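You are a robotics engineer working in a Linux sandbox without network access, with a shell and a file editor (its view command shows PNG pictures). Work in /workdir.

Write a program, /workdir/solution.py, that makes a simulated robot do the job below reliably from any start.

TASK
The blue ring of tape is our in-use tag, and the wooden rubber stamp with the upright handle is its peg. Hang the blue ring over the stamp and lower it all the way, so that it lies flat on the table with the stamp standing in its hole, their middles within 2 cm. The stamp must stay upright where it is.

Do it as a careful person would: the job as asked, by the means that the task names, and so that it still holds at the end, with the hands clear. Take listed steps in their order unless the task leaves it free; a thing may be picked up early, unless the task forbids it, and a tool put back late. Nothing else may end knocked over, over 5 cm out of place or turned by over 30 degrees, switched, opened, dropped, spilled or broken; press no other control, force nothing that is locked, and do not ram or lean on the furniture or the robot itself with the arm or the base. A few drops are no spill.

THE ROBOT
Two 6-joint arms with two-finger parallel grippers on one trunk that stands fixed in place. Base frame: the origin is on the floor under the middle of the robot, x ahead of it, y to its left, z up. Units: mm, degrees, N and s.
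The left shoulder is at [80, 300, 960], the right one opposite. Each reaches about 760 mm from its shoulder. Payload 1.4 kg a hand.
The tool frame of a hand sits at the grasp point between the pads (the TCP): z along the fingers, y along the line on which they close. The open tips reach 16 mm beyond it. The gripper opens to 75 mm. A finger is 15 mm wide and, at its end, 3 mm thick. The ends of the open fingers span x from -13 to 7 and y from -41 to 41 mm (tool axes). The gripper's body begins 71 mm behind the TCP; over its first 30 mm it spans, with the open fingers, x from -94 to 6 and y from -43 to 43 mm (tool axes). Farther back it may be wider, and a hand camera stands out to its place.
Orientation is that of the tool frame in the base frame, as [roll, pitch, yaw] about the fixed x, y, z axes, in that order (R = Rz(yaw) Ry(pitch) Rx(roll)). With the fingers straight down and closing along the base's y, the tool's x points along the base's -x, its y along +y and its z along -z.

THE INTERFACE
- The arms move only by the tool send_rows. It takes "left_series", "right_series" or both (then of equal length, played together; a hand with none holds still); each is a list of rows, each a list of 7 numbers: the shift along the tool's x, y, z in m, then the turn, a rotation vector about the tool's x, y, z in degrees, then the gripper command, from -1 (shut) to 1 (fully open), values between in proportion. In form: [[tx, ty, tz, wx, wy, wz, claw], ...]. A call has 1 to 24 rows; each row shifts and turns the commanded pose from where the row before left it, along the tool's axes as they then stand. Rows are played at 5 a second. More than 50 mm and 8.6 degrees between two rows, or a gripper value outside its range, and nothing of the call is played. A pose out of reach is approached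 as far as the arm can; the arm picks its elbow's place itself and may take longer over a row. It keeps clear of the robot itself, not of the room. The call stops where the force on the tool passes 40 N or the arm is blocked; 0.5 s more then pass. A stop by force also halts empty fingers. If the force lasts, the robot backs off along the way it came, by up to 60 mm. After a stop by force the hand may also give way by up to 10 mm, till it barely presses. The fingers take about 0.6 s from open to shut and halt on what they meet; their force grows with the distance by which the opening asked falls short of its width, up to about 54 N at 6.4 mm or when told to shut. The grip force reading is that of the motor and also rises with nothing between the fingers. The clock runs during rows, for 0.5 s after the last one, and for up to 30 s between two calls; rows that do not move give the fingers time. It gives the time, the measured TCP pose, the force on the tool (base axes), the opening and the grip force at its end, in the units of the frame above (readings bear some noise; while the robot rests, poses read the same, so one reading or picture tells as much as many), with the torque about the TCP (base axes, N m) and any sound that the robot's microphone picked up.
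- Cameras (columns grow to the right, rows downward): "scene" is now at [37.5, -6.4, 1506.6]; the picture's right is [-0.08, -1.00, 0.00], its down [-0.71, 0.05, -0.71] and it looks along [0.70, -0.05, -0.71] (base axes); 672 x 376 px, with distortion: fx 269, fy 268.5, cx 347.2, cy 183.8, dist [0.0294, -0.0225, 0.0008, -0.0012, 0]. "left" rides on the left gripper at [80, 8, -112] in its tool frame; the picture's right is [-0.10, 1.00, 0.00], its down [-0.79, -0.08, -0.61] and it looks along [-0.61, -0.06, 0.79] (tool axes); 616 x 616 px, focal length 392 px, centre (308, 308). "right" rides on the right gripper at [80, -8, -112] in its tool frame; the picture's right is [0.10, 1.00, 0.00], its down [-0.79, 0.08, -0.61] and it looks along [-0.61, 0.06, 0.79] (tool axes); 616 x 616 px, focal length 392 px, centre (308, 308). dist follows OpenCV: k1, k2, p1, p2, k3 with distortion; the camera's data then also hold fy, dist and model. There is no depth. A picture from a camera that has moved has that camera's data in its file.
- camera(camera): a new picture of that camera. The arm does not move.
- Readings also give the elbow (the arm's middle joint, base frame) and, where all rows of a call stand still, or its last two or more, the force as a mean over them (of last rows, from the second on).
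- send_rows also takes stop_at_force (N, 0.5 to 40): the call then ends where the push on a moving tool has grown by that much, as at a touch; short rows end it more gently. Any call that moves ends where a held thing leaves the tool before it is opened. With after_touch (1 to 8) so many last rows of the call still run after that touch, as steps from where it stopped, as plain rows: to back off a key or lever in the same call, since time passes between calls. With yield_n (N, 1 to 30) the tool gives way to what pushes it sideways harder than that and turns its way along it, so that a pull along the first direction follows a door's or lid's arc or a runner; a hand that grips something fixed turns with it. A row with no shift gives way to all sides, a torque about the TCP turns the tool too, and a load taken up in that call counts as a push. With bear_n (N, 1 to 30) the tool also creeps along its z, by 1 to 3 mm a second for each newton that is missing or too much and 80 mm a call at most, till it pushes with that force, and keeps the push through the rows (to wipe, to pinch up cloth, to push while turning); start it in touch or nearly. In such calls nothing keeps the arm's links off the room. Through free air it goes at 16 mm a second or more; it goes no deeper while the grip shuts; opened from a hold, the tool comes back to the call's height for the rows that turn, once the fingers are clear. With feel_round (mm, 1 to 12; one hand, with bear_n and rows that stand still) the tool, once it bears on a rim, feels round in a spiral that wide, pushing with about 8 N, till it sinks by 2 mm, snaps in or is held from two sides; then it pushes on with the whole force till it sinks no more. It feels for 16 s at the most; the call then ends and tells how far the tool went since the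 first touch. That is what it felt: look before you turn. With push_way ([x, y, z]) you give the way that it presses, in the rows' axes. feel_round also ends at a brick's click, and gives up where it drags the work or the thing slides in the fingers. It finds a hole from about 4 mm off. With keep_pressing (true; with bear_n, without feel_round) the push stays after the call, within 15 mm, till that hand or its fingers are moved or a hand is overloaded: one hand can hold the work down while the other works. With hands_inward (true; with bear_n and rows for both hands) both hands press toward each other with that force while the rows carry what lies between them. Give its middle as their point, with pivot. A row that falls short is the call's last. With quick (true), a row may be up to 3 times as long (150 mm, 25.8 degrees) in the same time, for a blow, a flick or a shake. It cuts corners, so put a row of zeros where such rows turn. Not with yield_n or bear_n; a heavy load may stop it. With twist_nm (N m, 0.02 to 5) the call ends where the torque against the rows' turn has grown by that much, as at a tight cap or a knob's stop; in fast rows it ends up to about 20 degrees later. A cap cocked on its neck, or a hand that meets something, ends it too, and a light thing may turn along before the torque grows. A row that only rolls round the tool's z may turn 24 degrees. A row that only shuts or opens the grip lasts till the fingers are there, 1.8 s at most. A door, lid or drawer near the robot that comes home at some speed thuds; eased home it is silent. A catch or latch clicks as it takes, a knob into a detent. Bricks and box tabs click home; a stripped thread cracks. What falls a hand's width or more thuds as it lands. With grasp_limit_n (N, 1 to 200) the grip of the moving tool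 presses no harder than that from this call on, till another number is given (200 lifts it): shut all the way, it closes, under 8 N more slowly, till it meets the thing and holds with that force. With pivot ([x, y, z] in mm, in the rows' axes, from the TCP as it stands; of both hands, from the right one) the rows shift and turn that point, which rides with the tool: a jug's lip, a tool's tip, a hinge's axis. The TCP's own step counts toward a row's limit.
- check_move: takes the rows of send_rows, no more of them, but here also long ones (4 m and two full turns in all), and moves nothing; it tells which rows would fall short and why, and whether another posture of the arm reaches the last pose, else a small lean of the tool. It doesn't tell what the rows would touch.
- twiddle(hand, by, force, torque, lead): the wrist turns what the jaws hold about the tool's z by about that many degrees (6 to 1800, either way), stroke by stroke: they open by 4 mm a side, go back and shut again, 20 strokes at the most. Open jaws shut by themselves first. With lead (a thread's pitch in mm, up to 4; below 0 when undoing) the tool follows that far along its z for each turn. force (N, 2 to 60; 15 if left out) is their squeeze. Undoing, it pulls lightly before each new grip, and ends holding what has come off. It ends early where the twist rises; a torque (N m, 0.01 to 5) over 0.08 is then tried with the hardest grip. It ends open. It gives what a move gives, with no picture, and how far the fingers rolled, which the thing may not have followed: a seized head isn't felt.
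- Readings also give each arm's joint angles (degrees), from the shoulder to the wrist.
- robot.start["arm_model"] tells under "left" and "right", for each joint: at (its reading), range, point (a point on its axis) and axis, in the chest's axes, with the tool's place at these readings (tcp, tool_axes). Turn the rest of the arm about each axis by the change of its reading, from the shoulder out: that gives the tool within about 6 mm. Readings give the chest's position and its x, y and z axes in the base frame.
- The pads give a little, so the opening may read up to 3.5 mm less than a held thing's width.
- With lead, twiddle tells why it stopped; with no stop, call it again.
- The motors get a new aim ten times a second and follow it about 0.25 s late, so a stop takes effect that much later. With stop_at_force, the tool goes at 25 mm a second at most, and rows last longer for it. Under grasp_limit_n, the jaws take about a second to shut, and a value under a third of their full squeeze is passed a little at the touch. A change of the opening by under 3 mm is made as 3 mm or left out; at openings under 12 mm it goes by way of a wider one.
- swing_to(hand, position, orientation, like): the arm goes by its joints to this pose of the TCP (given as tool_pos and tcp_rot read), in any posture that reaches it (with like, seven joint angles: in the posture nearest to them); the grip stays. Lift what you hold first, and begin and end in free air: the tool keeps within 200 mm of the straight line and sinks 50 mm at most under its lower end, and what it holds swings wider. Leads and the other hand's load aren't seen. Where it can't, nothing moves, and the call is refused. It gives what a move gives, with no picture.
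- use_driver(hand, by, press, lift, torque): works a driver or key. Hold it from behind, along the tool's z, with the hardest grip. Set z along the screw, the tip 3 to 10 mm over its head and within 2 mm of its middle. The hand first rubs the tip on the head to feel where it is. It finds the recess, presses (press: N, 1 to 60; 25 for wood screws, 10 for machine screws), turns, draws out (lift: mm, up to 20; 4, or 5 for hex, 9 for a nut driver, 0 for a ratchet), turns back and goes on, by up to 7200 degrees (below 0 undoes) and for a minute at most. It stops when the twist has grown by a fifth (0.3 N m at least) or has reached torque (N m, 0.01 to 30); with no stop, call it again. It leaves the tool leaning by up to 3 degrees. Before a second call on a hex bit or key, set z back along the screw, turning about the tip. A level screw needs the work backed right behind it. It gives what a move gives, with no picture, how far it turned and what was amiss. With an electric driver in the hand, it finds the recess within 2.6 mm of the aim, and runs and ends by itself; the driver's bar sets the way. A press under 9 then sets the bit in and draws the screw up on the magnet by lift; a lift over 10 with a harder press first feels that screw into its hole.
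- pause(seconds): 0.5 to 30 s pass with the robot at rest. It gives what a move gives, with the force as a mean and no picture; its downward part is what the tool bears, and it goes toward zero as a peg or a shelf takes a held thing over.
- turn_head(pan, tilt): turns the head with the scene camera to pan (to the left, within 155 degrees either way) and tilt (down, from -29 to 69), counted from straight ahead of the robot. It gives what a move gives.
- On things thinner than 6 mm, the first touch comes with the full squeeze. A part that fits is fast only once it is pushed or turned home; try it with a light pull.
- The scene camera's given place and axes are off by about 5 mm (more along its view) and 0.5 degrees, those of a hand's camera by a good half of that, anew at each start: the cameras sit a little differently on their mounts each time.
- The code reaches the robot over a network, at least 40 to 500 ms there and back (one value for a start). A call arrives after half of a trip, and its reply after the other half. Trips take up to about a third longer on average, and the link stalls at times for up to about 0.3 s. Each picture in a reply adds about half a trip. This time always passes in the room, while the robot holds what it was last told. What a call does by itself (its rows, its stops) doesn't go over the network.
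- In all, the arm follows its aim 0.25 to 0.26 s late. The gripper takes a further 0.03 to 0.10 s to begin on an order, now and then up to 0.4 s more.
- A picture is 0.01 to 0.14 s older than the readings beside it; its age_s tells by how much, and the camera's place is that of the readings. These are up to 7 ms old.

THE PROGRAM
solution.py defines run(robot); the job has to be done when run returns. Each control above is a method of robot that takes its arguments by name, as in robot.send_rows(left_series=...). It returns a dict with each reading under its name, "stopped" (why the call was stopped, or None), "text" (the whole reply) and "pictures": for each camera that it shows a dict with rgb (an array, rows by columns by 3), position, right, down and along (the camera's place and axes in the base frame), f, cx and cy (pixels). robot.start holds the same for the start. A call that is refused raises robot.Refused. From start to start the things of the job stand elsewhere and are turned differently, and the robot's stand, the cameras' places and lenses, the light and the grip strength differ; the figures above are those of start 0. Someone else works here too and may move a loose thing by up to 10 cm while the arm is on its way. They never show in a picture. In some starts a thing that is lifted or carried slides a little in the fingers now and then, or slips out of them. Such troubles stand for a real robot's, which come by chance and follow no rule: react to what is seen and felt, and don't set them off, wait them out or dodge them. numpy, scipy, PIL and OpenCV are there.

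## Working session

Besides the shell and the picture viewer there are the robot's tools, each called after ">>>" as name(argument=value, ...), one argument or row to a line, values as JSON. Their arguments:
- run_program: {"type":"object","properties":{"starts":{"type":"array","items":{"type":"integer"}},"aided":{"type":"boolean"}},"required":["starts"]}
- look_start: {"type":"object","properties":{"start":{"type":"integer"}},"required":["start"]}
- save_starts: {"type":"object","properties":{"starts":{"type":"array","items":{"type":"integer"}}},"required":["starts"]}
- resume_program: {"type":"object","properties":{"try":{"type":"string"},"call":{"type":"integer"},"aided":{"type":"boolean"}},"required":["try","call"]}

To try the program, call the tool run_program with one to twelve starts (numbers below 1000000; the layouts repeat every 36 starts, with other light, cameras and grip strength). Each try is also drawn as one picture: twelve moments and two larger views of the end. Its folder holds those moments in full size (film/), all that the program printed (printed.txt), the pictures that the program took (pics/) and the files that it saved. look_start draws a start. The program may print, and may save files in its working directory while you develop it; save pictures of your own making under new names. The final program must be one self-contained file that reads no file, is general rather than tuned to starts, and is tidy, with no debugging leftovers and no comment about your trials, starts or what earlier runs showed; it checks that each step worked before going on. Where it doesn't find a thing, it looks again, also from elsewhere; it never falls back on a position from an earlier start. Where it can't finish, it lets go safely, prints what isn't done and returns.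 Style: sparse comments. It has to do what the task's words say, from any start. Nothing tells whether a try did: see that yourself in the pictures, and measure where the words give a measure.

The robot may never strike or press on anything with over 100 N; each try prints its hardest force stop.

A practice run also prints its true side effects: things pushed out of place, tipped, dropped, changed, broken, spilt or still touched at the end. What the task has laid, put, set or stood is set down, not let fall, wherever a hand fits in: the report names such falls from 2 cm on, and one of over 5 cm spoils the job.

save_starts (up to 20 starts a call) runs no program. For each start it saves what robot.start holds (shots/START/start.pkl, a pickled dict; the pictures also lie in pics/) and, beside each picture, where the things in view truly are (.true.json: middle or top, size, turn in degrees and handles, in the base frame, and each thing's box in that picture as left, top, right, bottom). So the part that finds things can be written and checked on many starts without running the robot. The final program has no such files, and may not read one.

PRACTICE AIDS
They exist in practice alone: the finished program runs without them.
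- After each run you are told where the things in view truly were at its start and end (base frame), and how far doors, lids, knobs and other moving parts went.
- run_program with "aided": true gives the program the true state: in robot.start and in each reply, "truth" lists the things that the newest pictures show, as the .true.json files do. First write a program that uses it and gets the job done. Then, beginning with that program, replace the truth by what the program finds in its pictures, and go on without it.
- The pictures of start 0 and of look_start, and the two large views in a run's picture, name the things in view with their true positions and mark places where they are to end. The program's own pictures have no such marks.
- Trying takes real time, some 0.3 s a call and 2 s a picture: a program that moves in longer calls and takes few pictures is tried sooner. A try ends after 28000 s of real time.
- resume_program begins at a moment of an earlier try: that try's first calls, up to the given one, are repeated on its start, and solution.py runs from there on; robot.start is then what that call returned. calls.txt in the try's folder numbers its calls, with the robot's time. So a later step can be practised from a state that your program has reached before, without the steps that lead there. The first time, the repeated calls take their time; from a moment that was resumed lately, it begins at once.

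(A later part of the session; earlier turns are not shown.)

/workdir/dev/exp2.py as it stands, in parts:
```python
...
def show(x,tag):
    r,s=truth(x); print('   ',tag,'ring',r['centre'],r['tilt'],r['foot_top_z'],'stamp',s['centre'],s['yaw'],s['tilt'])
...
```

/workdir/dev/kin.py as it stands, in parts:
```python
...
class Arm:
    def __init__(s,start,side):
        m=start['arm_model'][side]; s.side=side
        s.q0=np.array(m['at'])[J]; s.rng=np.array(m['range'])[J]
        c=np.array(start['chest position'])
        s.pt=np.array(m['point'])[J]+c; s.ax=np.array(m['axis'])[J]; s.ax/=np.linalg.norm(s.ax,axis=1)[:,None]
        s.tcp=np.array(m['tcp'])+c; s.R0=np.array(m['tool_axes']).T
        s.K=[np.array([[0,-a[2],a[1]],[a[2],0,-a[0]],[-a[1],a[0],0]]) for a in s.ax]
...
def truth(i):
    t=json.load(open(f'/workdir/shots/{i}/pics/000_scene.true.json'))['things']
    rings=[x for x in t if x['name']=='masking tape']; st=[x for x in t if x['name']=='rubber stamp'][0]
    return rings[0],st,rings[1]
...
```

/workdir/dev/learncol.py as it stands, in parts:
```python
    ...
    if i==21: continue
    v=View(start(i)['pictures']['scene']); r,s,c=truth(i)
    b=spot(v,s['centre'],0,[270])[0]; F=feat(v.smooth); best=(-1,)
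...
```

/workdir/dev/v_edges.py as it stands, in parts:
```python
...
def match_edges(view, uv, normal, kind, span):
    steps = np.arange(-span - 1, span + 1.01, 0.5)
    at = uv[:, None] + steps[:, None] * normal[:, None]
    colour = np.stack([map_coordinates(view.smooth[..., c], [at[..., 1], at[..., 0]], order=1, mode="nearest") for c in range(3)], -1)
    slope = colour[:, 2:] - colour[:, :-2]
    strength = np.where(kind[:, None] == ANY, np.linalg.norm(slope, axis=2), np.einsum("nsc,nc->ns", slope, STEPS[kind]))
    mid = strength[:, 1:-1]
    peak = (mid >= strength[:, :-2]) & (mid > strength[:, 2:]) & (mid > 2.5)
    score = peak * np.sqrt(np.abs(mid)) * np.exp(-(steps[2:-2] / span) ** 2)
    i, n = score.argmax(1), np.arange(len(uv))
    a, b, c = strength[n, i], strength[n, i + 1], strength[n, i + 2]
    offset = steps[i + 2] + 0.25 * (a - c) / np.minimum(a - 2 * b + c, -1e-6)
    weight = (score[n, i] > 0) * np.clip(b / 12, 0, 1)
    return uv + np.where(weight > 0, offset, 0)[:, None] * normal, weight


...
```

View /workdir/view/a.png

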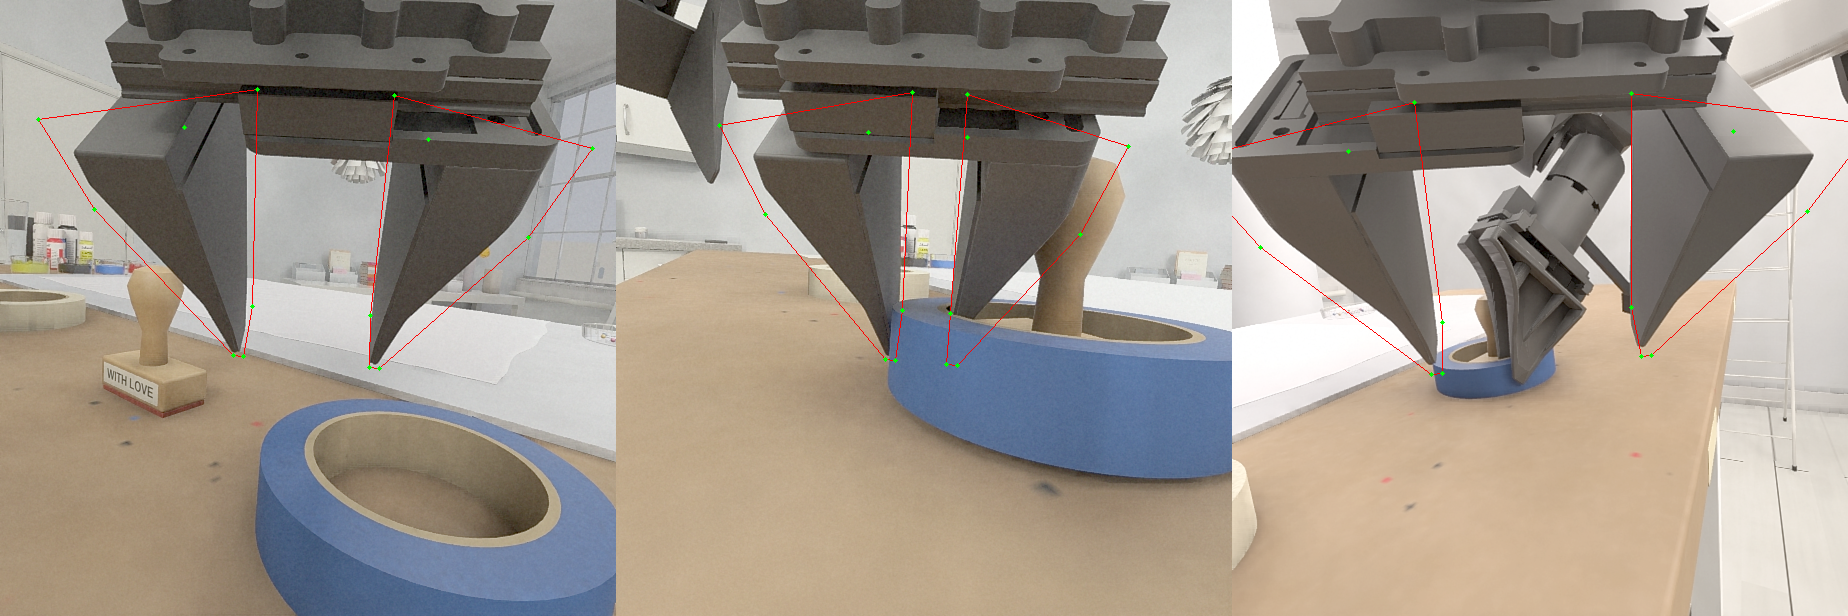

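```bash
mkdir -p /workdir/dev/src; cd /workdir/dev/src; cat > 1_geometry.py <<'E'
"""Hangs the blue ring of tape over the rubber stamp and lowers it to the table.

The scene camera finds both things. One hand takes the ring by its wall, and that hand's camera
guides it down over the stamp by fitting the outlines of both. Units are mm and degrees.
"""
import cv2
import numpy as np
from scipy.ndimage import map_coordinates
from scipy.optimize import least_squares
from scipy.spatial import cKDTree
from scipy.spatial.transform import Rotation

UP = np.array([0.0, 0.0, 1.0])
CORNERS = np.array([(-1, -1), (1, -1), (1, 1), (-1, 1)])
TABLE = 900.0

RING_RADIUS, CORE_RADIUS, HOLE_RADIUS, RING_HEIGHT = 56.0, 41.1, 38.0, 24.9
BLOCK, SOLE = np.array([31.0, 14.9]), np.array([29.9, 13.9])
SOLE_TOP, BLOCK_TOP, STAMP_TOP = 3.0, 21.0, 78.0
HANDLE = np.array([(7.95, BLOCK_TOP), (6.85, 39.7), (12.95, 56), (15.45, 65.9), (11.95, 75), (3, STAMP_TOP),
                   (0, STAMP_TOP)])
LABEL = np.array([(27.05 * x, -15.25, 11.85 + 6.1 * z) for x, z in CORNERS])

# Kinds of edge, by the step in colour from outside to inside.
ANY, BLUE, BRIGHT, WHITE, RED = range(5)
STEPS = np.array([(0, 0, 0), (-0.75, -0.2, 0.6), (0.58, 0.58, 0.58), (0, 0.45, 0.9), (-0.1, -0.85, -0.5)])


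class Trouble(Exception):
    """A step did not work out."""


# ---------------------------------------------------------------- geometry

def unit(v):
    return v / np.linalg.norm(v, axis=-1, keepdims=True)


def turn(vector):
    return Rotation.from_rotvec(vector, degrees=True).as_matrix()


def twist(axes):
    return Rotation.from_matrix(axes).as_rotvec(degrees=True)


def yawed(heading):
    return turn(np.multiply.outer(heading, UP))


def turn_between(a, b):
    axis = np.cross(a, b)
    sine = np.linalg.norm(axis)
    return turn(axis / max(sine, 1e-9) * np.degrees(np.arctan2(sine, a @ b)))


def bearing(v):
    return np.degrees(np.arctan2(v[1], v[0]))


def apart(a, b):
    return np.hypot(*(a.pos - b.pos)[:2])


class Pose:
    def __init__(self, pos, axes=np.eye(3)):
        self.pos, self.axes = np.asarray(pos, float), axes

    def __matmul__(self, other):
        return type(other)(self.pos + self.axes @ other.pos, self.axes @ other.axes)

    def inverse(self):
        return Pose(-self.pos @ self.axes, self.axes.T)

    def outer(self, points):
        return points @ self.axes.T + self.pos

    def inner(self, points):
        return (points - self.pos) @ self.axes

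    def moved(self, shift=0.0, rotation=(0, 0, 0)):
        return type(self)(self.pos + shift, turn(rotation) @ self.axes)

    def swung(self, rotation, centre):
        return type(self)(centre + rotation @ (self.pos - centre), rotation @ self.axes)

    @property
    def heading(self):
        return bearing((self.axes[1, 1], -self.axes[0, 1]))

    @property
    def tilt(self):
        return np.degrees(np.arccos(np.clip(self.axes[2, 2], -1, 1)))


# ---------------------------------------------------------------- the two things
# An edge is a row of point, tangent, inward direction and kind, in the thing's own frame.

def line(a, b, inward, kind):
    a, b = np.array(a, float), np.array(b, float)
    n = max(2, int(np.linalg.norm(b - a) / 2))
    points = a + np.outer((np.arange(n) + 1) / (n + 1), b - a)
    return np.hstack([points, np.tile([*unit(b - a), *inward, kind], (n, 1))])


def arc(r, z, angles, inward, kind):
    c, s, one = np.cos(angles), np.sin(angles), np.ones_like(angles)
    return np.stack([r * c, r * s, z * one, -s, c, 0 * one,
                     inward[0] * c, inward[0] * s, inward[1] * one, kind * one], 1)


def round_angles(count):
    return np.linspace(0, 2 * np.pi, count, endpoint=False)


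def lathe_edges(profile, eye, kind, crease):
    """Outline of a turned shape as seen from eye; profile holds (r, z) from foot to top."""
    edges, profile = [], np.array(profile, float)
    along = unit(np.diff(profile, axis=0))
    normals = along[:, ::-1] * [1, -1]
    distance, facing = np.hypot(*eye[:2]), np.arctan2(eye[1], eye[0])
    for i, ((r, z), (nr, nz)) in enumerate(zip(profile, normals)):
        cosine = (nr * r - nz * (eye[2] - z)) / (nr * distance) if abs(nr) > 1e-6 else 2
        for side in (-1, 1) if abs(cosine) < 1 else ():
            angle = facing + side * np.arccos(cosine)
            out = np.array([np.cos(angle), np.sin(angle)])
            r_next, z_next = profile[i + 1]
            edges.append(line([*(r * out), z], [*(r_next * out), z_next], [*(-nr * out), -nz], kind))
        if i and along[i - 1] @ normals[i] > 0:
            angles = round_angles(int(2.5 * r))
            below, above = (n[0] * (distance * np.cos(angles - facing) - r) + n[1] * (eye[2] - z) > 0
                            for n in normals[i - 1:i + 1])
            edges.append(arc(r, z, angles[below != above], -normals[i - 1] - normals[i], kind))
            if i == crease:
                edges.append(arc(r, z, angles[below & above], along[i], BRIGHT))
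    return edges


def drum(*profile):
    return np.array([(r * np.cos(a), r * np.sin(a), z) for r, z in profile for a in round_angles(20)])


def slab(half, *heights):
    return np.array([(*(corner * half), z) for corner in CORNERS for z in heights])


class Ring(Pose):
    """The blue ring; its origin is the middle of its lower face."""
    NAME, YAWS, LIKENESS, ON_WOOD = "blue ring", (0,), 0.65, 0.1
    HULL = drum((RING_RADIUS, 0), (RING_RADIUS, RING_HEIGHT))

    @staticmethod
    def edges(eye):
        profile = [(HOLE_RADIUS, 0), (RING_RADIUS, 0), (RING_RADIUS, RING_HEIGHT), (HOLE_RADIUS, RING_HEIGHT)]
        edges = lathe_edges(profile, eye, BLUE, 2)
        if eye[2] > RING_HEIGHT + 15:
            edges.append(arc(CORE_RADIUS, RING_HEIGHT, round_angles(100), (1, 0), BLUE))
        return np.vstack(edges)

    @staticmethod
    def contains(points, grow):
        r, z = np.hypot(points[..., 0], points[..., 1]), points[..., 2]
        return (r > HOLE_RADIUS - grow) & (r < RING_RADIUS + grow) & (z > -grow) & (z < RING_HEIGHT + grow)

    @staticmethod
    def patches(eye):
        return [(drum((RING_RADIUS + 12, 0)), (140, 108, 80)),
                (Ring.HULL, (45, 62, 105)),
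                (drum((RING_RADIUS, RING_HEIGHT)), (70, 100, 160)),
                (drum((CORE_RADIUS, RING_HEIGHT)), (120, 98, 72))]

    @property
    def lowest(self):
        return self.pos[2] - RING_RADIUS * np.sin(np.radians(self.tilt))


class Stamp(Pose):
    """The stamp; its origin is the middle of its sole, x runs along the block, the label faces -y."""
    NAME, YAWS, LIKENESS, ON_WOOD = "stamp", range(0, 360, 20), 0.65, 0.4
    HULL = np.vstack([slab(BLOCK, 0, BLOCK_TOP), drum(*HANDLE[3:5])])

    @staticmethod
    def edges(eye):
        def rounded(a, b, out):
            normal = unit(np.cross(b - a, eye - a))
            normal *= np.sign(normal @ out)
            return line(a + 2 * normal, b + 2 * normal, -normal, ANY)

        edges = lathe_edges(HANDLE, eye, ANY, 4)
        edges.append(arc(*HANDLE[0], np.arctan2(eye[1], eye[0]) + np.linspace(-1.2, 1.2, 9), (1, 0), BRIGHT))
        sole, low, high = slab(SOLE, 0), slab(BLOCK - 2, SOLE_TOP + 2), slab(BLOCK - 2, BLOCK_TOP - 2)
        outs = [np.array([*(CORNERS[i - 1] + CORNERS[i]) / 2, 0]) for i in range(4)]
        seen = [out @ eye > np.abs(out[:2]) @ BLOCK for out in outs]
        for i, out in enumerate(outs):
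            edges.append(line(sole[i - 1], sole[i], UP, RED) if seen[i] else rounded(high[i - 1], high[i], out + UP))
            if seen[i] != seen[i - 1]:
                edges.append(rounded(low[i - 1], high[i - 1], out + outs[i - 1]))
            if unit(eye - LABEL.mean(0))[1] < -0.2:
                edges.append(line(LABEL[i - 1], LABEL[i], -out[[0, 2, 1]], WHITE))
        return np.vstack(edges)

    @staticmethod
    def contains(points, grow):
        block = (np.abs(points - 12 * UP) < np.array([*(BLOCK - 0.5), 8]) + grow).all(-1)
        radius = np.interp(points[..., 2], HANDLE[:, 1], HANDLE[:, 0], -9, -9)
        return block | (np.hypot(points[..., 0], points[..., 1]) < radius + grow)

    @staticmethod
    def patches(eye):
        label = [(LABEL, (197, 172, 145)), ((LABEL - 12 * UP) * [0.85, 1, 0.33] + 12 * UP, (114, 98, 82))]
        return [(slab(BLOCK + 16, 0), (148, 114, 84)),
                (slab(BLOCK + 7, 0), (132, 100, 73)),
                (slab(SOLE, 0, SOLE_TOP), (50, 10, 22)),
                (slab(BLOCK, SOLE_TOP, BLOCK_TOP), (138, 103, 69)),
                (slab(BLOCK, BLOCK_TOP), (202, 162, 118)),
                *(label if eye[1] < -BLOCK[1] else []),
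                (drum(*HANDLE[:3]), (143, 102, 61)),
                (drum(*HANDLE[2:5]), (190, 146, 96)),
                (drum(HANDLE[4]), (224, 180, 129))]


E
cat > 2_vision.py <<'E'
# ---------------------------------------------------------------- pictures

class View:
    def __init__(self, picture):
        self.rgb = cv2.GaussianBlur(np.asarray(picture["rgb"], np.float32), (0, 0), 0.7)
        axes = Rotation.from_matrix([picture[key] for key in ("right", "down", "along")]).as_matrix().T
        self.camera = Pose(picture["position"], axes)
        self.focal = np.array([picture["f"], picture.get("fy", picture["f"])])
        self.centre = np.array([picture["cx"], picture["cy"]]) - 0.5
        self.dist = np.array(picture.get("dist", np.zeros(5)), float)
        self.clear = np.pad(np.ones(np.array(self.rgb.shape[:2]) - 10, np.uint8), 5)

    def distort(self, xy):
        k1, k2, p1, p2, _ = self.dist
        x, y = xy[..., 0], xy[..., 1]
        r2 = np.minimum(x * x + y * y, 2.5)
        gain = 1 + k1 * r2 + k2 * r2 * r2
        return np.stack([x * gain + 2 * p1 * x * y + p2 * (r2 + 2 * x * x),
                         y * gain + 2 * p2 * x * y + p1 * (r2 + 2 * y * y)], -1)

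    def project(self, points):
        local = self.camera.inner(points)
        return self.distort(local[..., :2] / np.maximum(local[..., 2:], 1.0)) * self.focal + self.centre

    def ray(self, pixel):
        xy = seen = (pixel - self.centre) / self.focal
        for _ in range(5):
            xy = xy + seen - self.distort(xy)
        return self.camera.axes @ unit(np.append(xy, 1.0))

    def on_table(self, pixel):
        ray = self.ray(pixel)
        return self.camera.pos + ray * (TABLE - self.camera.pos[2]) / ray[2]

    def fill(self, mask, points, value):
        cv2.fillConvexPoly(mask, cv2.convexHull(self.project(points).round().astype(np.int32)), value)


def sample(image, pixels, order=0):
    return map_coordinates(image, [pixels[..., 1], pixels[..., 0]], order=order)


def visible_edges(view, thing, others):
    """Own-frame points, pixels, inward normals and kinds of the edges that should show."""
    eye = view.camera.pos
    edges = thing.edges(thing.inner(eye))
    points = thing.outer(edges[:, :3])
    rays = points[:, None] + unit(eye - points)[:, None] * np.arange(2.0, 120, 2)[:, None]
    shown = sample(view.clear, view.project(points)) > 0
    for body in (thing, *others):
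        shown &= ~body.contains(body.inner(rays), -0.4 if body is thing else 1.5).any(1)
    edges = edges[shown]
    pixels, ahead, inside = (view.project(thing.outer(edges[:, :3] + 0.1 * step))
                             for step in (0, edges[:, 3:6], edges[:, 6:9]))
    normals = unit(ahead - pixels)[:, ::-1] * [1, -1]
    normals *= np.sign(((inside - pixels) * normals).sum(1))[:, None]
    return edges[:, :3], pixels, normals, edges[:, 9].astype(int)


def match_edges(view, pixels, normals, kinds, span):
    """The picture's edge of the right kind within span of each pixel, and a weight for it."""
    steps = np.arange(-span - 1, span + 1.01, 0.5)
    across = pixels[:, None] + steps[:, None] * normals[:, None]
    colour = np.stack([sample(view.rgb[..., c], across, 1) for c in range(3)], -1)
    slope = colour[:, 2:] - colour[:, :-2]
    strength = np.where(kinds[:, None] == ANY, np.linalg.norm(slope, axis=2),
                        np.einsum("nsc,nc->ns", slope, STEPS[kinds]))
    middle = strength[:, 1:-1]
    peaks = (middle >= strength[:, :-2]) & (middle > strength[:, 2:]) & (middle > 2.5)
    score = peaks * np.sqrt(np.abs(middle)) * np.exp(-(steps[2:-2] / span) ** 2)
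    rows, best = np.arange(len(pixels)), score.argmax(1)
    a, b, c = (strength[rows, best + k] for k in range(3))
    weights = (score[rows, best] > 0) * np.clip(b / 12, 0, 1)
    offsets = steps[best + 2] + 0.25 * (a - c) / np.minimum(a - 2 * b + c, -1e-6)
    return pixels + np.where(weights > 0, offsets, 0)[:, None] * normals, weights


def fit(view, guess, others, spread, spans):
    """Fits the outline to the picture; spread is the doubt in the guess's place, tilt and yaw.

    Gives the thing and the numbers of its edge points that were met and missed."""
    scale, change, thing = np.repeat(spread, (3, 2, 1)), np.zeros(6), guess
    for span in spans:
        points, pixels, normals, kinds = visible_edges(view, thing, others)
        if len(points) < 20:
            return guess, 0, 20
        found, weights = match_edges(view, pixels, normals, kinds, span)

        def gaps(x):
            return ((view.project(guess.moved(x[:3], x[3:]).outer(points)) - found) * normals).sum(1)

        def residuals(x):
            gap = gaps(x) * 4 / span
            return np.append(np.sign(gap) * np.sqrt(weights * np.log1p(gap ** 2)) * span / 2.8, x / scale)

        change = least_squares(residuals, change, max_nfev=12).x
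        thing = guess.moved(change[:3], change[3:])
    met = int(((weights > 0) & (np.abs(gaps(change)) < 1)).sum())
    return thing, met, len(points) - met


def swings(view, thing, others, radius=56, count=2):
    """The thing swung about the camera to where its outline best meets the picture's edges."""
    _, pixels, normals, kinds = visible_edges(view, thing, others)
    if len(pixels) < 20:
        return
    small = cv2.GaussianBlur(cv2.pyrDown(view.rgb), (0, 0), 0.8)
    across, down = (np.pad(cv2.Sobel(small, -1, *order) / 8, ((radius, radius), (radius, radius), (0, 0)))
                    for order in ((1, 0), (0, 1)))
    size = 2 * radius + 1
    score = np.zeros((size, size), np.float32)
    for (u, v), normal, kind in zip((pixels / 2).round().astype(int), normals, kinds):
        slope = across[v:v + size, u:u + size] * normal[0] + down[v:v + size, u:u + size] * normal[1]
        score += np.tanh((np.linalg.norm(slope, axis=2) / 2 if kind == ANY else slope @ STEPS[kind]) / 9)
    middle = pixels.mean(0)
    for _ in range(count):
        peak = cv2.minMaxLoc(score)[3]
        cv2.circle(score, peak, 5, -1e3, -1)
        yield thing.swung(turn_between(view.ray(middle), view.ray(middle + 2 * (np.array(peak) - radius))),
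                          view.camera.pos)


def measure(view, guess, others=(), spread=(3, 1.5, 1.5), yaws=(), share=0.6):
    """The thing as a hand camera shows it, or None; it is sought widely with each of the yaws."""
    fits = [fit(view, guess, others, spread, (10, 6, 4, 2, 2))]
    if fits[0][1] < 4 * fits[0][2] or len(yaws) > 1:
        fits += [fit(view, start, others, (15, 5, 10), (12, 8, 6, 4, 2, 2))
                 for yaw in yaws for start in swings(view, guess.moved(0, yaw * UP), others)]
    thing, met, missed = max(fits, key=lambda result: result[1] - result[2])
    return thing if met > share * (met + missed) else None


def shades(rgb):
    """Brightness, red against blue and green against both, as logarithms."""
    mix = np.array([(0.4, 0.45, 0.15), (1.2, 0, -1.2), (-0.5, 1, -0.5)], np.float32)
    return np.log(rgb + 20) @ mix.T


def portrait(view, thing):
    """A painted picture of the thing on the table, its mask and its corner in the view."""
    patches = [(view.project(thing.outer(points)), colour)
               for points, colour in thing.patches(thing.inner(view.camera.pos))]
    pixels = np.vstack([outline for outline, _ in patches])
    corner = np.floor(pixels.min(0)).astype(int) - 1
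    size = np.ceil(pixels.max(0)).astype(int) + 2 - corner
    canvas = np.zeros((4 * size[1], 4 * size[0], 4), np.uint8)
    for outline, colour in patches:
        hull = cv2.convexHull(((outline - corner) * 4 + 1.5).round().astype(np.int32))
        cv2.fillConvexPoly(canvas, hull, (*colour, 255))
    image = cv2.resize(canvas, tuple(size), interpolation=cv2.INTER_AREA).astype(np.float32)
    image = cv2.GaussianBlur(image, (0, 0), 0.9)
    rgb = image[..., :3] * 255 / np.maximum(image[..., 3:], 1)
    return shades(rgb)[..., :2], (image[..., 3] > 180).astype(np.uint8), corner


def table_grid(gap):
    x, y = np.meshgrid(np.arange(0, 900, gap), np.arange(-1000, 1000, gap))
    return np.stack([x, y, np.full(x.shape, TABLE)], -1)


class Overview:
    """A picture of the table: its bare wood, and where the things stand on it."""

    def __init__(self, view):
        self.view, self.shades = view, shades(view.rgb)
        tones = np.stack([sample(self.shades[..., c], view.project(table_grid(10))) for c in range(3)], -1)
        brown = tones[(tones[..., 0] > 4.3) & (tones[..., 1] > 0.25)]
        off = self.shades - (np.median(brown, axis=0) if len(brown) else 0)
        self.wood = (np.abs(off - (-0.05, 0.05, 0)) < (0.4, 0.22, 0.06)).all(-1).astype(np.uint8)

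    def likeness(self, guess, reach):
        """How well the picture matches the thing within reach of the guess, and where."""
        view, middle = self.view, self.view.project(guess.pos)
        image, mask, corner = portrait(view, guess)
        margin = np.abs(view.project(guess.pos + slab(reach, 0)) - middle).max(0).astype(int) + 1
        (u0, v0), (u1, v1) = np.maximum([corner - margin, corner + margin + mask.shape[::-1]], 0)
        window, wood = self.shades[v0:v1, u0:u1, :2], self.wood[v0:v1, u0:u1]
        if (np.array(wood.shape) < mask.shape).any():
            return -1.0, guess
        score = cv2.matchTemplate(window, image, cv2.TM_CCOEFF_NORMED, mask=mask)
        on_wood = cv2.matchTemplate(wood, mask, cv2.TM_CCORR) > guess.ON_WOOD * mask.sum()
        _, best, _, at = cv2.minMaxLoc(np.where(on_wood & np.isfinite(score), score, np.float32(-1)))
        return best, type(guess)(view.on_table(middle + (u0, v0) + at - corner), guess.axes)

    def find(self, kind):
        near_wood = cv2.dilate(self.wood, np.ones((31, 31), np.uint8))
        places = table_grid(120).reshape(-1, 3)
        places = places[sample(near_wood, self.view.project(places)) > 0]
        rough = [max((self.likeness(kind(place, yawed(yaw)), 65) for yaw in kind.YAWS[::2]), key=lambda m: m[0])
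                 for place in places]
        fine = [self.likeness(kind(thing.pos, yawed(yaw)), 8)
                for _, thing in sorted(rough, key=lambda m: -m[0])[:4] for yaw in kind.YAWS]
        score, thing = max(fine, key=lambda m: m[0], default=(-1, None))
        return thing if score > kind.LIKENESS else None

    def chart(self, things):
        """Points on the table that other things take up, and places with room for the ring."""
        bare = self.wood.copy()
        for thing in things:
            self.view.fill(bare, thing.outer(thing.HULL * 1.2), 1)
        grid = table_grid(5)
        bare = cv2.medianBlur(sample(bare, self.view.project(grid)), 5)
        outline = max(cv2.findContours(bare, cv2.RETR_EXTERNAL, cv2.CHAIN_APPROX_SIMPLE)[0], key=cv2.contourArea)
        top = cv2.fillConvexPoly(np.zeros_like(bare), cv2.convexHull(outline), 1)
        taken = (cv2.erode(top, np.ones((11, 11), np.uint8)) > 0) & (bare == 0)
        roomy = 5 * cv2.distanceTransform(top & bare, cv2.DIST_L2, 5) > RING_RADIUS + 15
        return grid[taken], grid[::4, ::4][roomy[::4, ::4]]


E
cd ..; cat > t_scene.py <<'E'
import sys,time
exec(open('src/1_geometry.py').read()+open('src/2_vision.py').read())
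from kin import start,truth
np.set_printoptions(precision=1,suppress=True,linewidth=200)
ims=[]
for i in range(int(sys.argv[1]),int(sys.argv[2])):
    v=View(start(i)['pictures']['scene']); r,s,c=truth(i); t0=time.time(); o=Overview(v)
    log=[]; L=o.likeness
    def rec(g,reach):
        m=L(g,reach); log.append(m); return m
    o.likeness=rec; out=[]; T=[]
    for kind,t in ((Ring,r),(Stamp,s)):
        log.clear(); th=o.find(kind)
        good=max([m[0] for m in log if np.linalg.norm(m[1].pos[:2]-t['centre'][:2])<35],default=-1)
        bad=max([m for m in log if np.linalg.norm(m[1].pos[:2]-t['centre'][:2])>=35],key=lambda m:m[0])
        out.append(f"{good:.2f} bad {bad[0]:.2f} {bad[1].pos[:2].round()} err {None if th is None else (th.pos[:2]-t['centre'][:2],round(th.heading))}")
        if th: T.append(th)
    print(i,*out,round(time.time()-t0,1),sep=' | ')
    taken,roomy=o.chart(T)
    im=v.rgb.astype(np.uint8)[...,::-1].copy(); im[o.wood==0]//=2
    for P,c in((taken,(0,0,255)),(roomy,(0,255,0))):
        for u in v.project(P).round().astype(int):
            if 0<=u[0]<672 and 0<=u[1]<376: im[u[1],u[0]]=c
    ims.append(im)
cv2.imwrite(f'/workdir/view/sc{sys.argv[1]}.png',np.vstack([np.hstack(ims[i:i+3]) for i in range(0,len(ims),3)]))
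E
(python3 t_scene.py 0 18 > /tmp/a.txt &  python3 t_scene.py 18 36 > /tmp/b.txt; wait); cat /tmp/a.txt /tmp/b.txt
```

```text
0 | 0.93 bad 0.35 [777. 747.] err (array([2.7, 2.2]), 0) | 0.91 bad 0.66 [ 488. -268.] err (array([2.6, 4.7]), -100) | 3.0
1 | 0.84 bad 0.31 [731. 645.] err (array([1.8, 1.9]), 0) | 0.87 bad 0.61 [874. 682.] err (array([ 6.1, -0.3]), -80) | 2.8
2 | 0.93 bad 0.33 [ 590. -204.] err (array([1.6, 5. ]), 0) | 0.90 bad 0.64 [ 439. -233.] err (array([0.3, 5.2]), -80) | 2.5
3 | 0.95 bad 0.31 [781. 652.] err (array([12.4,  3. ]), 0) | 0.90 bad 0.68 [ 556. -230.] err (array([9.5, 7.7]), -80) | 3.1
4 | 0.93 bad 0.32 [774. 685.] err (array([-2.2, -9.7]), 0) | 0.89 bad 0.62 [ 620. -478.] err (array([ 0.2, -7.4]), -100) | 3.2
5 | 0.93 bad 0.37 [ 634. -219.] err (array([ 3.4, -3.1]), 0) | 0.92 bad 0.64 [ 630. -435.] err (array([ 2.2, -5. ]), -100) | 2.9
6 | 0.95 bad 0.33 [763. 487.] err (array([-8.4, 14.7]), 0) | 0.88 bad 0.69 [ 645. -212.] err (array([-7.6, 14. ]), -80) | 2.4
7 | 0.92 bad 0.31 [610. 463.] err (array([-13. ,   4.2]), 0) | 0.88 bad 0.66 [ 563. -213.] err (array([-14.8,   1.7]), -80) | 3.0
8 | 0.87 bad 0.28 [799. 650.] err (array([-1.8, -2.3]), 0) | 0.90 bad 0.62 [ 547. -307.] err (array([-1.7, -4.9]), -100) | 2.4
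9 | 0.92 bad 0.37 [678. -94.] err (array([-0.4, -0.3]), 0) | 0.92 bad 0.67 [ 625. -221.] err (array([3.9, 0.8]), -100) | 2.5
10 | 0.94 bad 0.32 [618. 487.] err (array([ 7. , -7.3]), 0) | 0.90 bad 0.69 [ 513. -239.] err (array([ 6.7, -6.2]), -80) | 2.7
11 | 0.95 bad 0.32 [659.  23.] err (array([-9.2,  4. ]), 0) | 0.87 bad 0.63 [ 529. -285.] err (array([-8.4,  2. ]), -80) | 2.1
12 | 0.93 bad 0.33 [385. 879.] err (array([-9.3, -3.7]), 0) | 0.91 bad 0.70 [587. 603.] err (array([-11.5,  -4.4]), -80) | 3.3
13 | 0.94 bad 0.35 [818. 650.] err (array([-3.6,  8.5]), 0) | 0.90 bad 0.61 [ 538. -295.] err (array([-4.3,  7.8]), -80) | 2.7
14 | 0.94 bad 0.28 [605. 460.] err (array([ 1.7, -2.2]), 0) | 0.87 bad 0.64 [ 552. -303.] err (array([-5.1, -4.1]), -80) | 3.0
15 | 0.93 bad 0.32 [551.  21.] err (array([11.4,  0.5]), 0) | 0.91 bad 0.63 [ 613. -240.] err (array([9.6, 1.5]), -100) | 2.9
16 | 0.93 bad 0.35 [ 617. -112.] err (array([-12.5,   6.3]), 0) | 0.90 bad 0.69 [ 543. -234.] err (array([-10.1,   3.7]), -80) | 3.2
17 | 0.86 bad 0.32 [657. -55.] err (array([-5.4, -0.4]), 0) | 0.87 bad 0.60 [ 537. -288.] err (array([-2. , -2.5]), -80) | 2.4
18 | 0.67 bad 0.30 [852. 691.] err None | 0.89 bad 0.61 [402. 349.] err (array([-5.2,  4.5]), -80) | 2.8
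19 | 0.65 bad 0.34 [578. 390.] err (array([-4.5,  3.5]), 0) | 0.90 bad 0.64 [569. 397.] err (array([-4.3, -2.1]), -80) | 2.8
20 | 0.89 bad 0.33 [ 678. -220.] err (array([-3.6, 10. ]), 0) | 0.90 bad 0.62 [ 542. -277.] err (array([-3.2,  9.9]), -80) | 2.2
21 | 0.92 bad 0.27 [349. 573.] err (array([ -4. , -10.2]), 0) | -1.00 bad 0.66 [ 12. 829.] err (array([-396.8,  290.3]), 180) | 2.4
22 | 0.89 bad 0.32 [ 674. -264.] err (array([-9. ,  1.4]), 0) | 0.89 bad 0.61 [ 541. -294.] err (array([-6.3, -0.3]), -80) | 2.5
23 | 0.94 bad 0.36 [636. 204.] err (array([-12.9,  -3.8]), 0) | 0.88 bad 0.61 [ 579. -252.] err (array([-8.8, -5.2]), -80) | 2.9
24 | 0.94 bad 0.34 [790. 693.] err (array([ 3.6, -2.9]), 0) | 0.90 bad 0.64 [ 509. -239.] err (array([ 3.8, -2.8]), -100) | 3.0
25 | 0.94 bad 0.33 [ 679. -148.] err (array([-1.7,  8.4]), 0) | 0.89 bad 0.67 [ 589. -223.] err (array([-2.3,  5.8]), -80) | 2.7
26 | 0.93 bad 0.29 [ 596. -381.] err (array([12.4, -4.4]), 0) | 0.83 bad 0.62 [ 444. -239.] err (array([ 8.5, -4.2]), -80) | 2.7
27 | 0.94 bad 0.30 [ 618. -475.] err (array([-8.4, -3. ]), 0) | 0.90 bad 0.61 [ 437. -304.] err (array([-8.1, -2.4]), -100) | 2.9
28 | 0.95 bad 0.35 [ 630. -202.] err (array([-2.4,  0.6]), 0) | 0.89 bad 0.64 [ 629. -412.] err (array([-3.4, -1.9]), -80) | 2.8
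29 | 0.89 bad 0.32 [643. 463.] err (array([ 6.2, -3.9]), 0) | 0.86 bad 0.59 [ 452. -302.] err (array([ 6.5, -3.6]), -100) | 3.0
30 | 0.95 bad 0.32 [754. 725.] err (array([-5.9, -5.5]), 0) | 0.90 bad 0.65 [ 581. -226.] err (array([-7.3, -5.5]), -100) | 3.4
31 | 0.94 bad 0.34 [771. 691.] err (array([0.8, 3.6]), 0) | 0.91 bad 0.61 [613. 481.] err (array([2.2, 2.5]), -80) | 3.4
32 | 0.95 bad 0.37 [680. -71.] err (array([ 3.2, -7.3]), 0) | 0.91 bad 0.64 [ 608. -245.] err (array([ 4.1, -5.3]), -80) | 2.7
33 | 0.96 bad 0.31 [765. 681.] err (array([-5.2,  0.4]), 0) | 0.90 bad 0.66 [ 507. -231.] err (array([-7.4, -1.9]), -100) | 3.0
34 | 0.95 bad 0.29 [ 513. -100.] err (array([-6.4,  4.5]), 0) | 0.89 bad 0.60 [ 432. -226.] err (array([-6.8,  5.6]), -80) | 2.2
35 | 0.95 bad 0.33 [621. 470.] err (array([ 0.5, -6.4]), 0) | 0.90 bad 0.67 [ 521. -258.] err (array([ 0.6, -7.3]), -80) | 2.8
```

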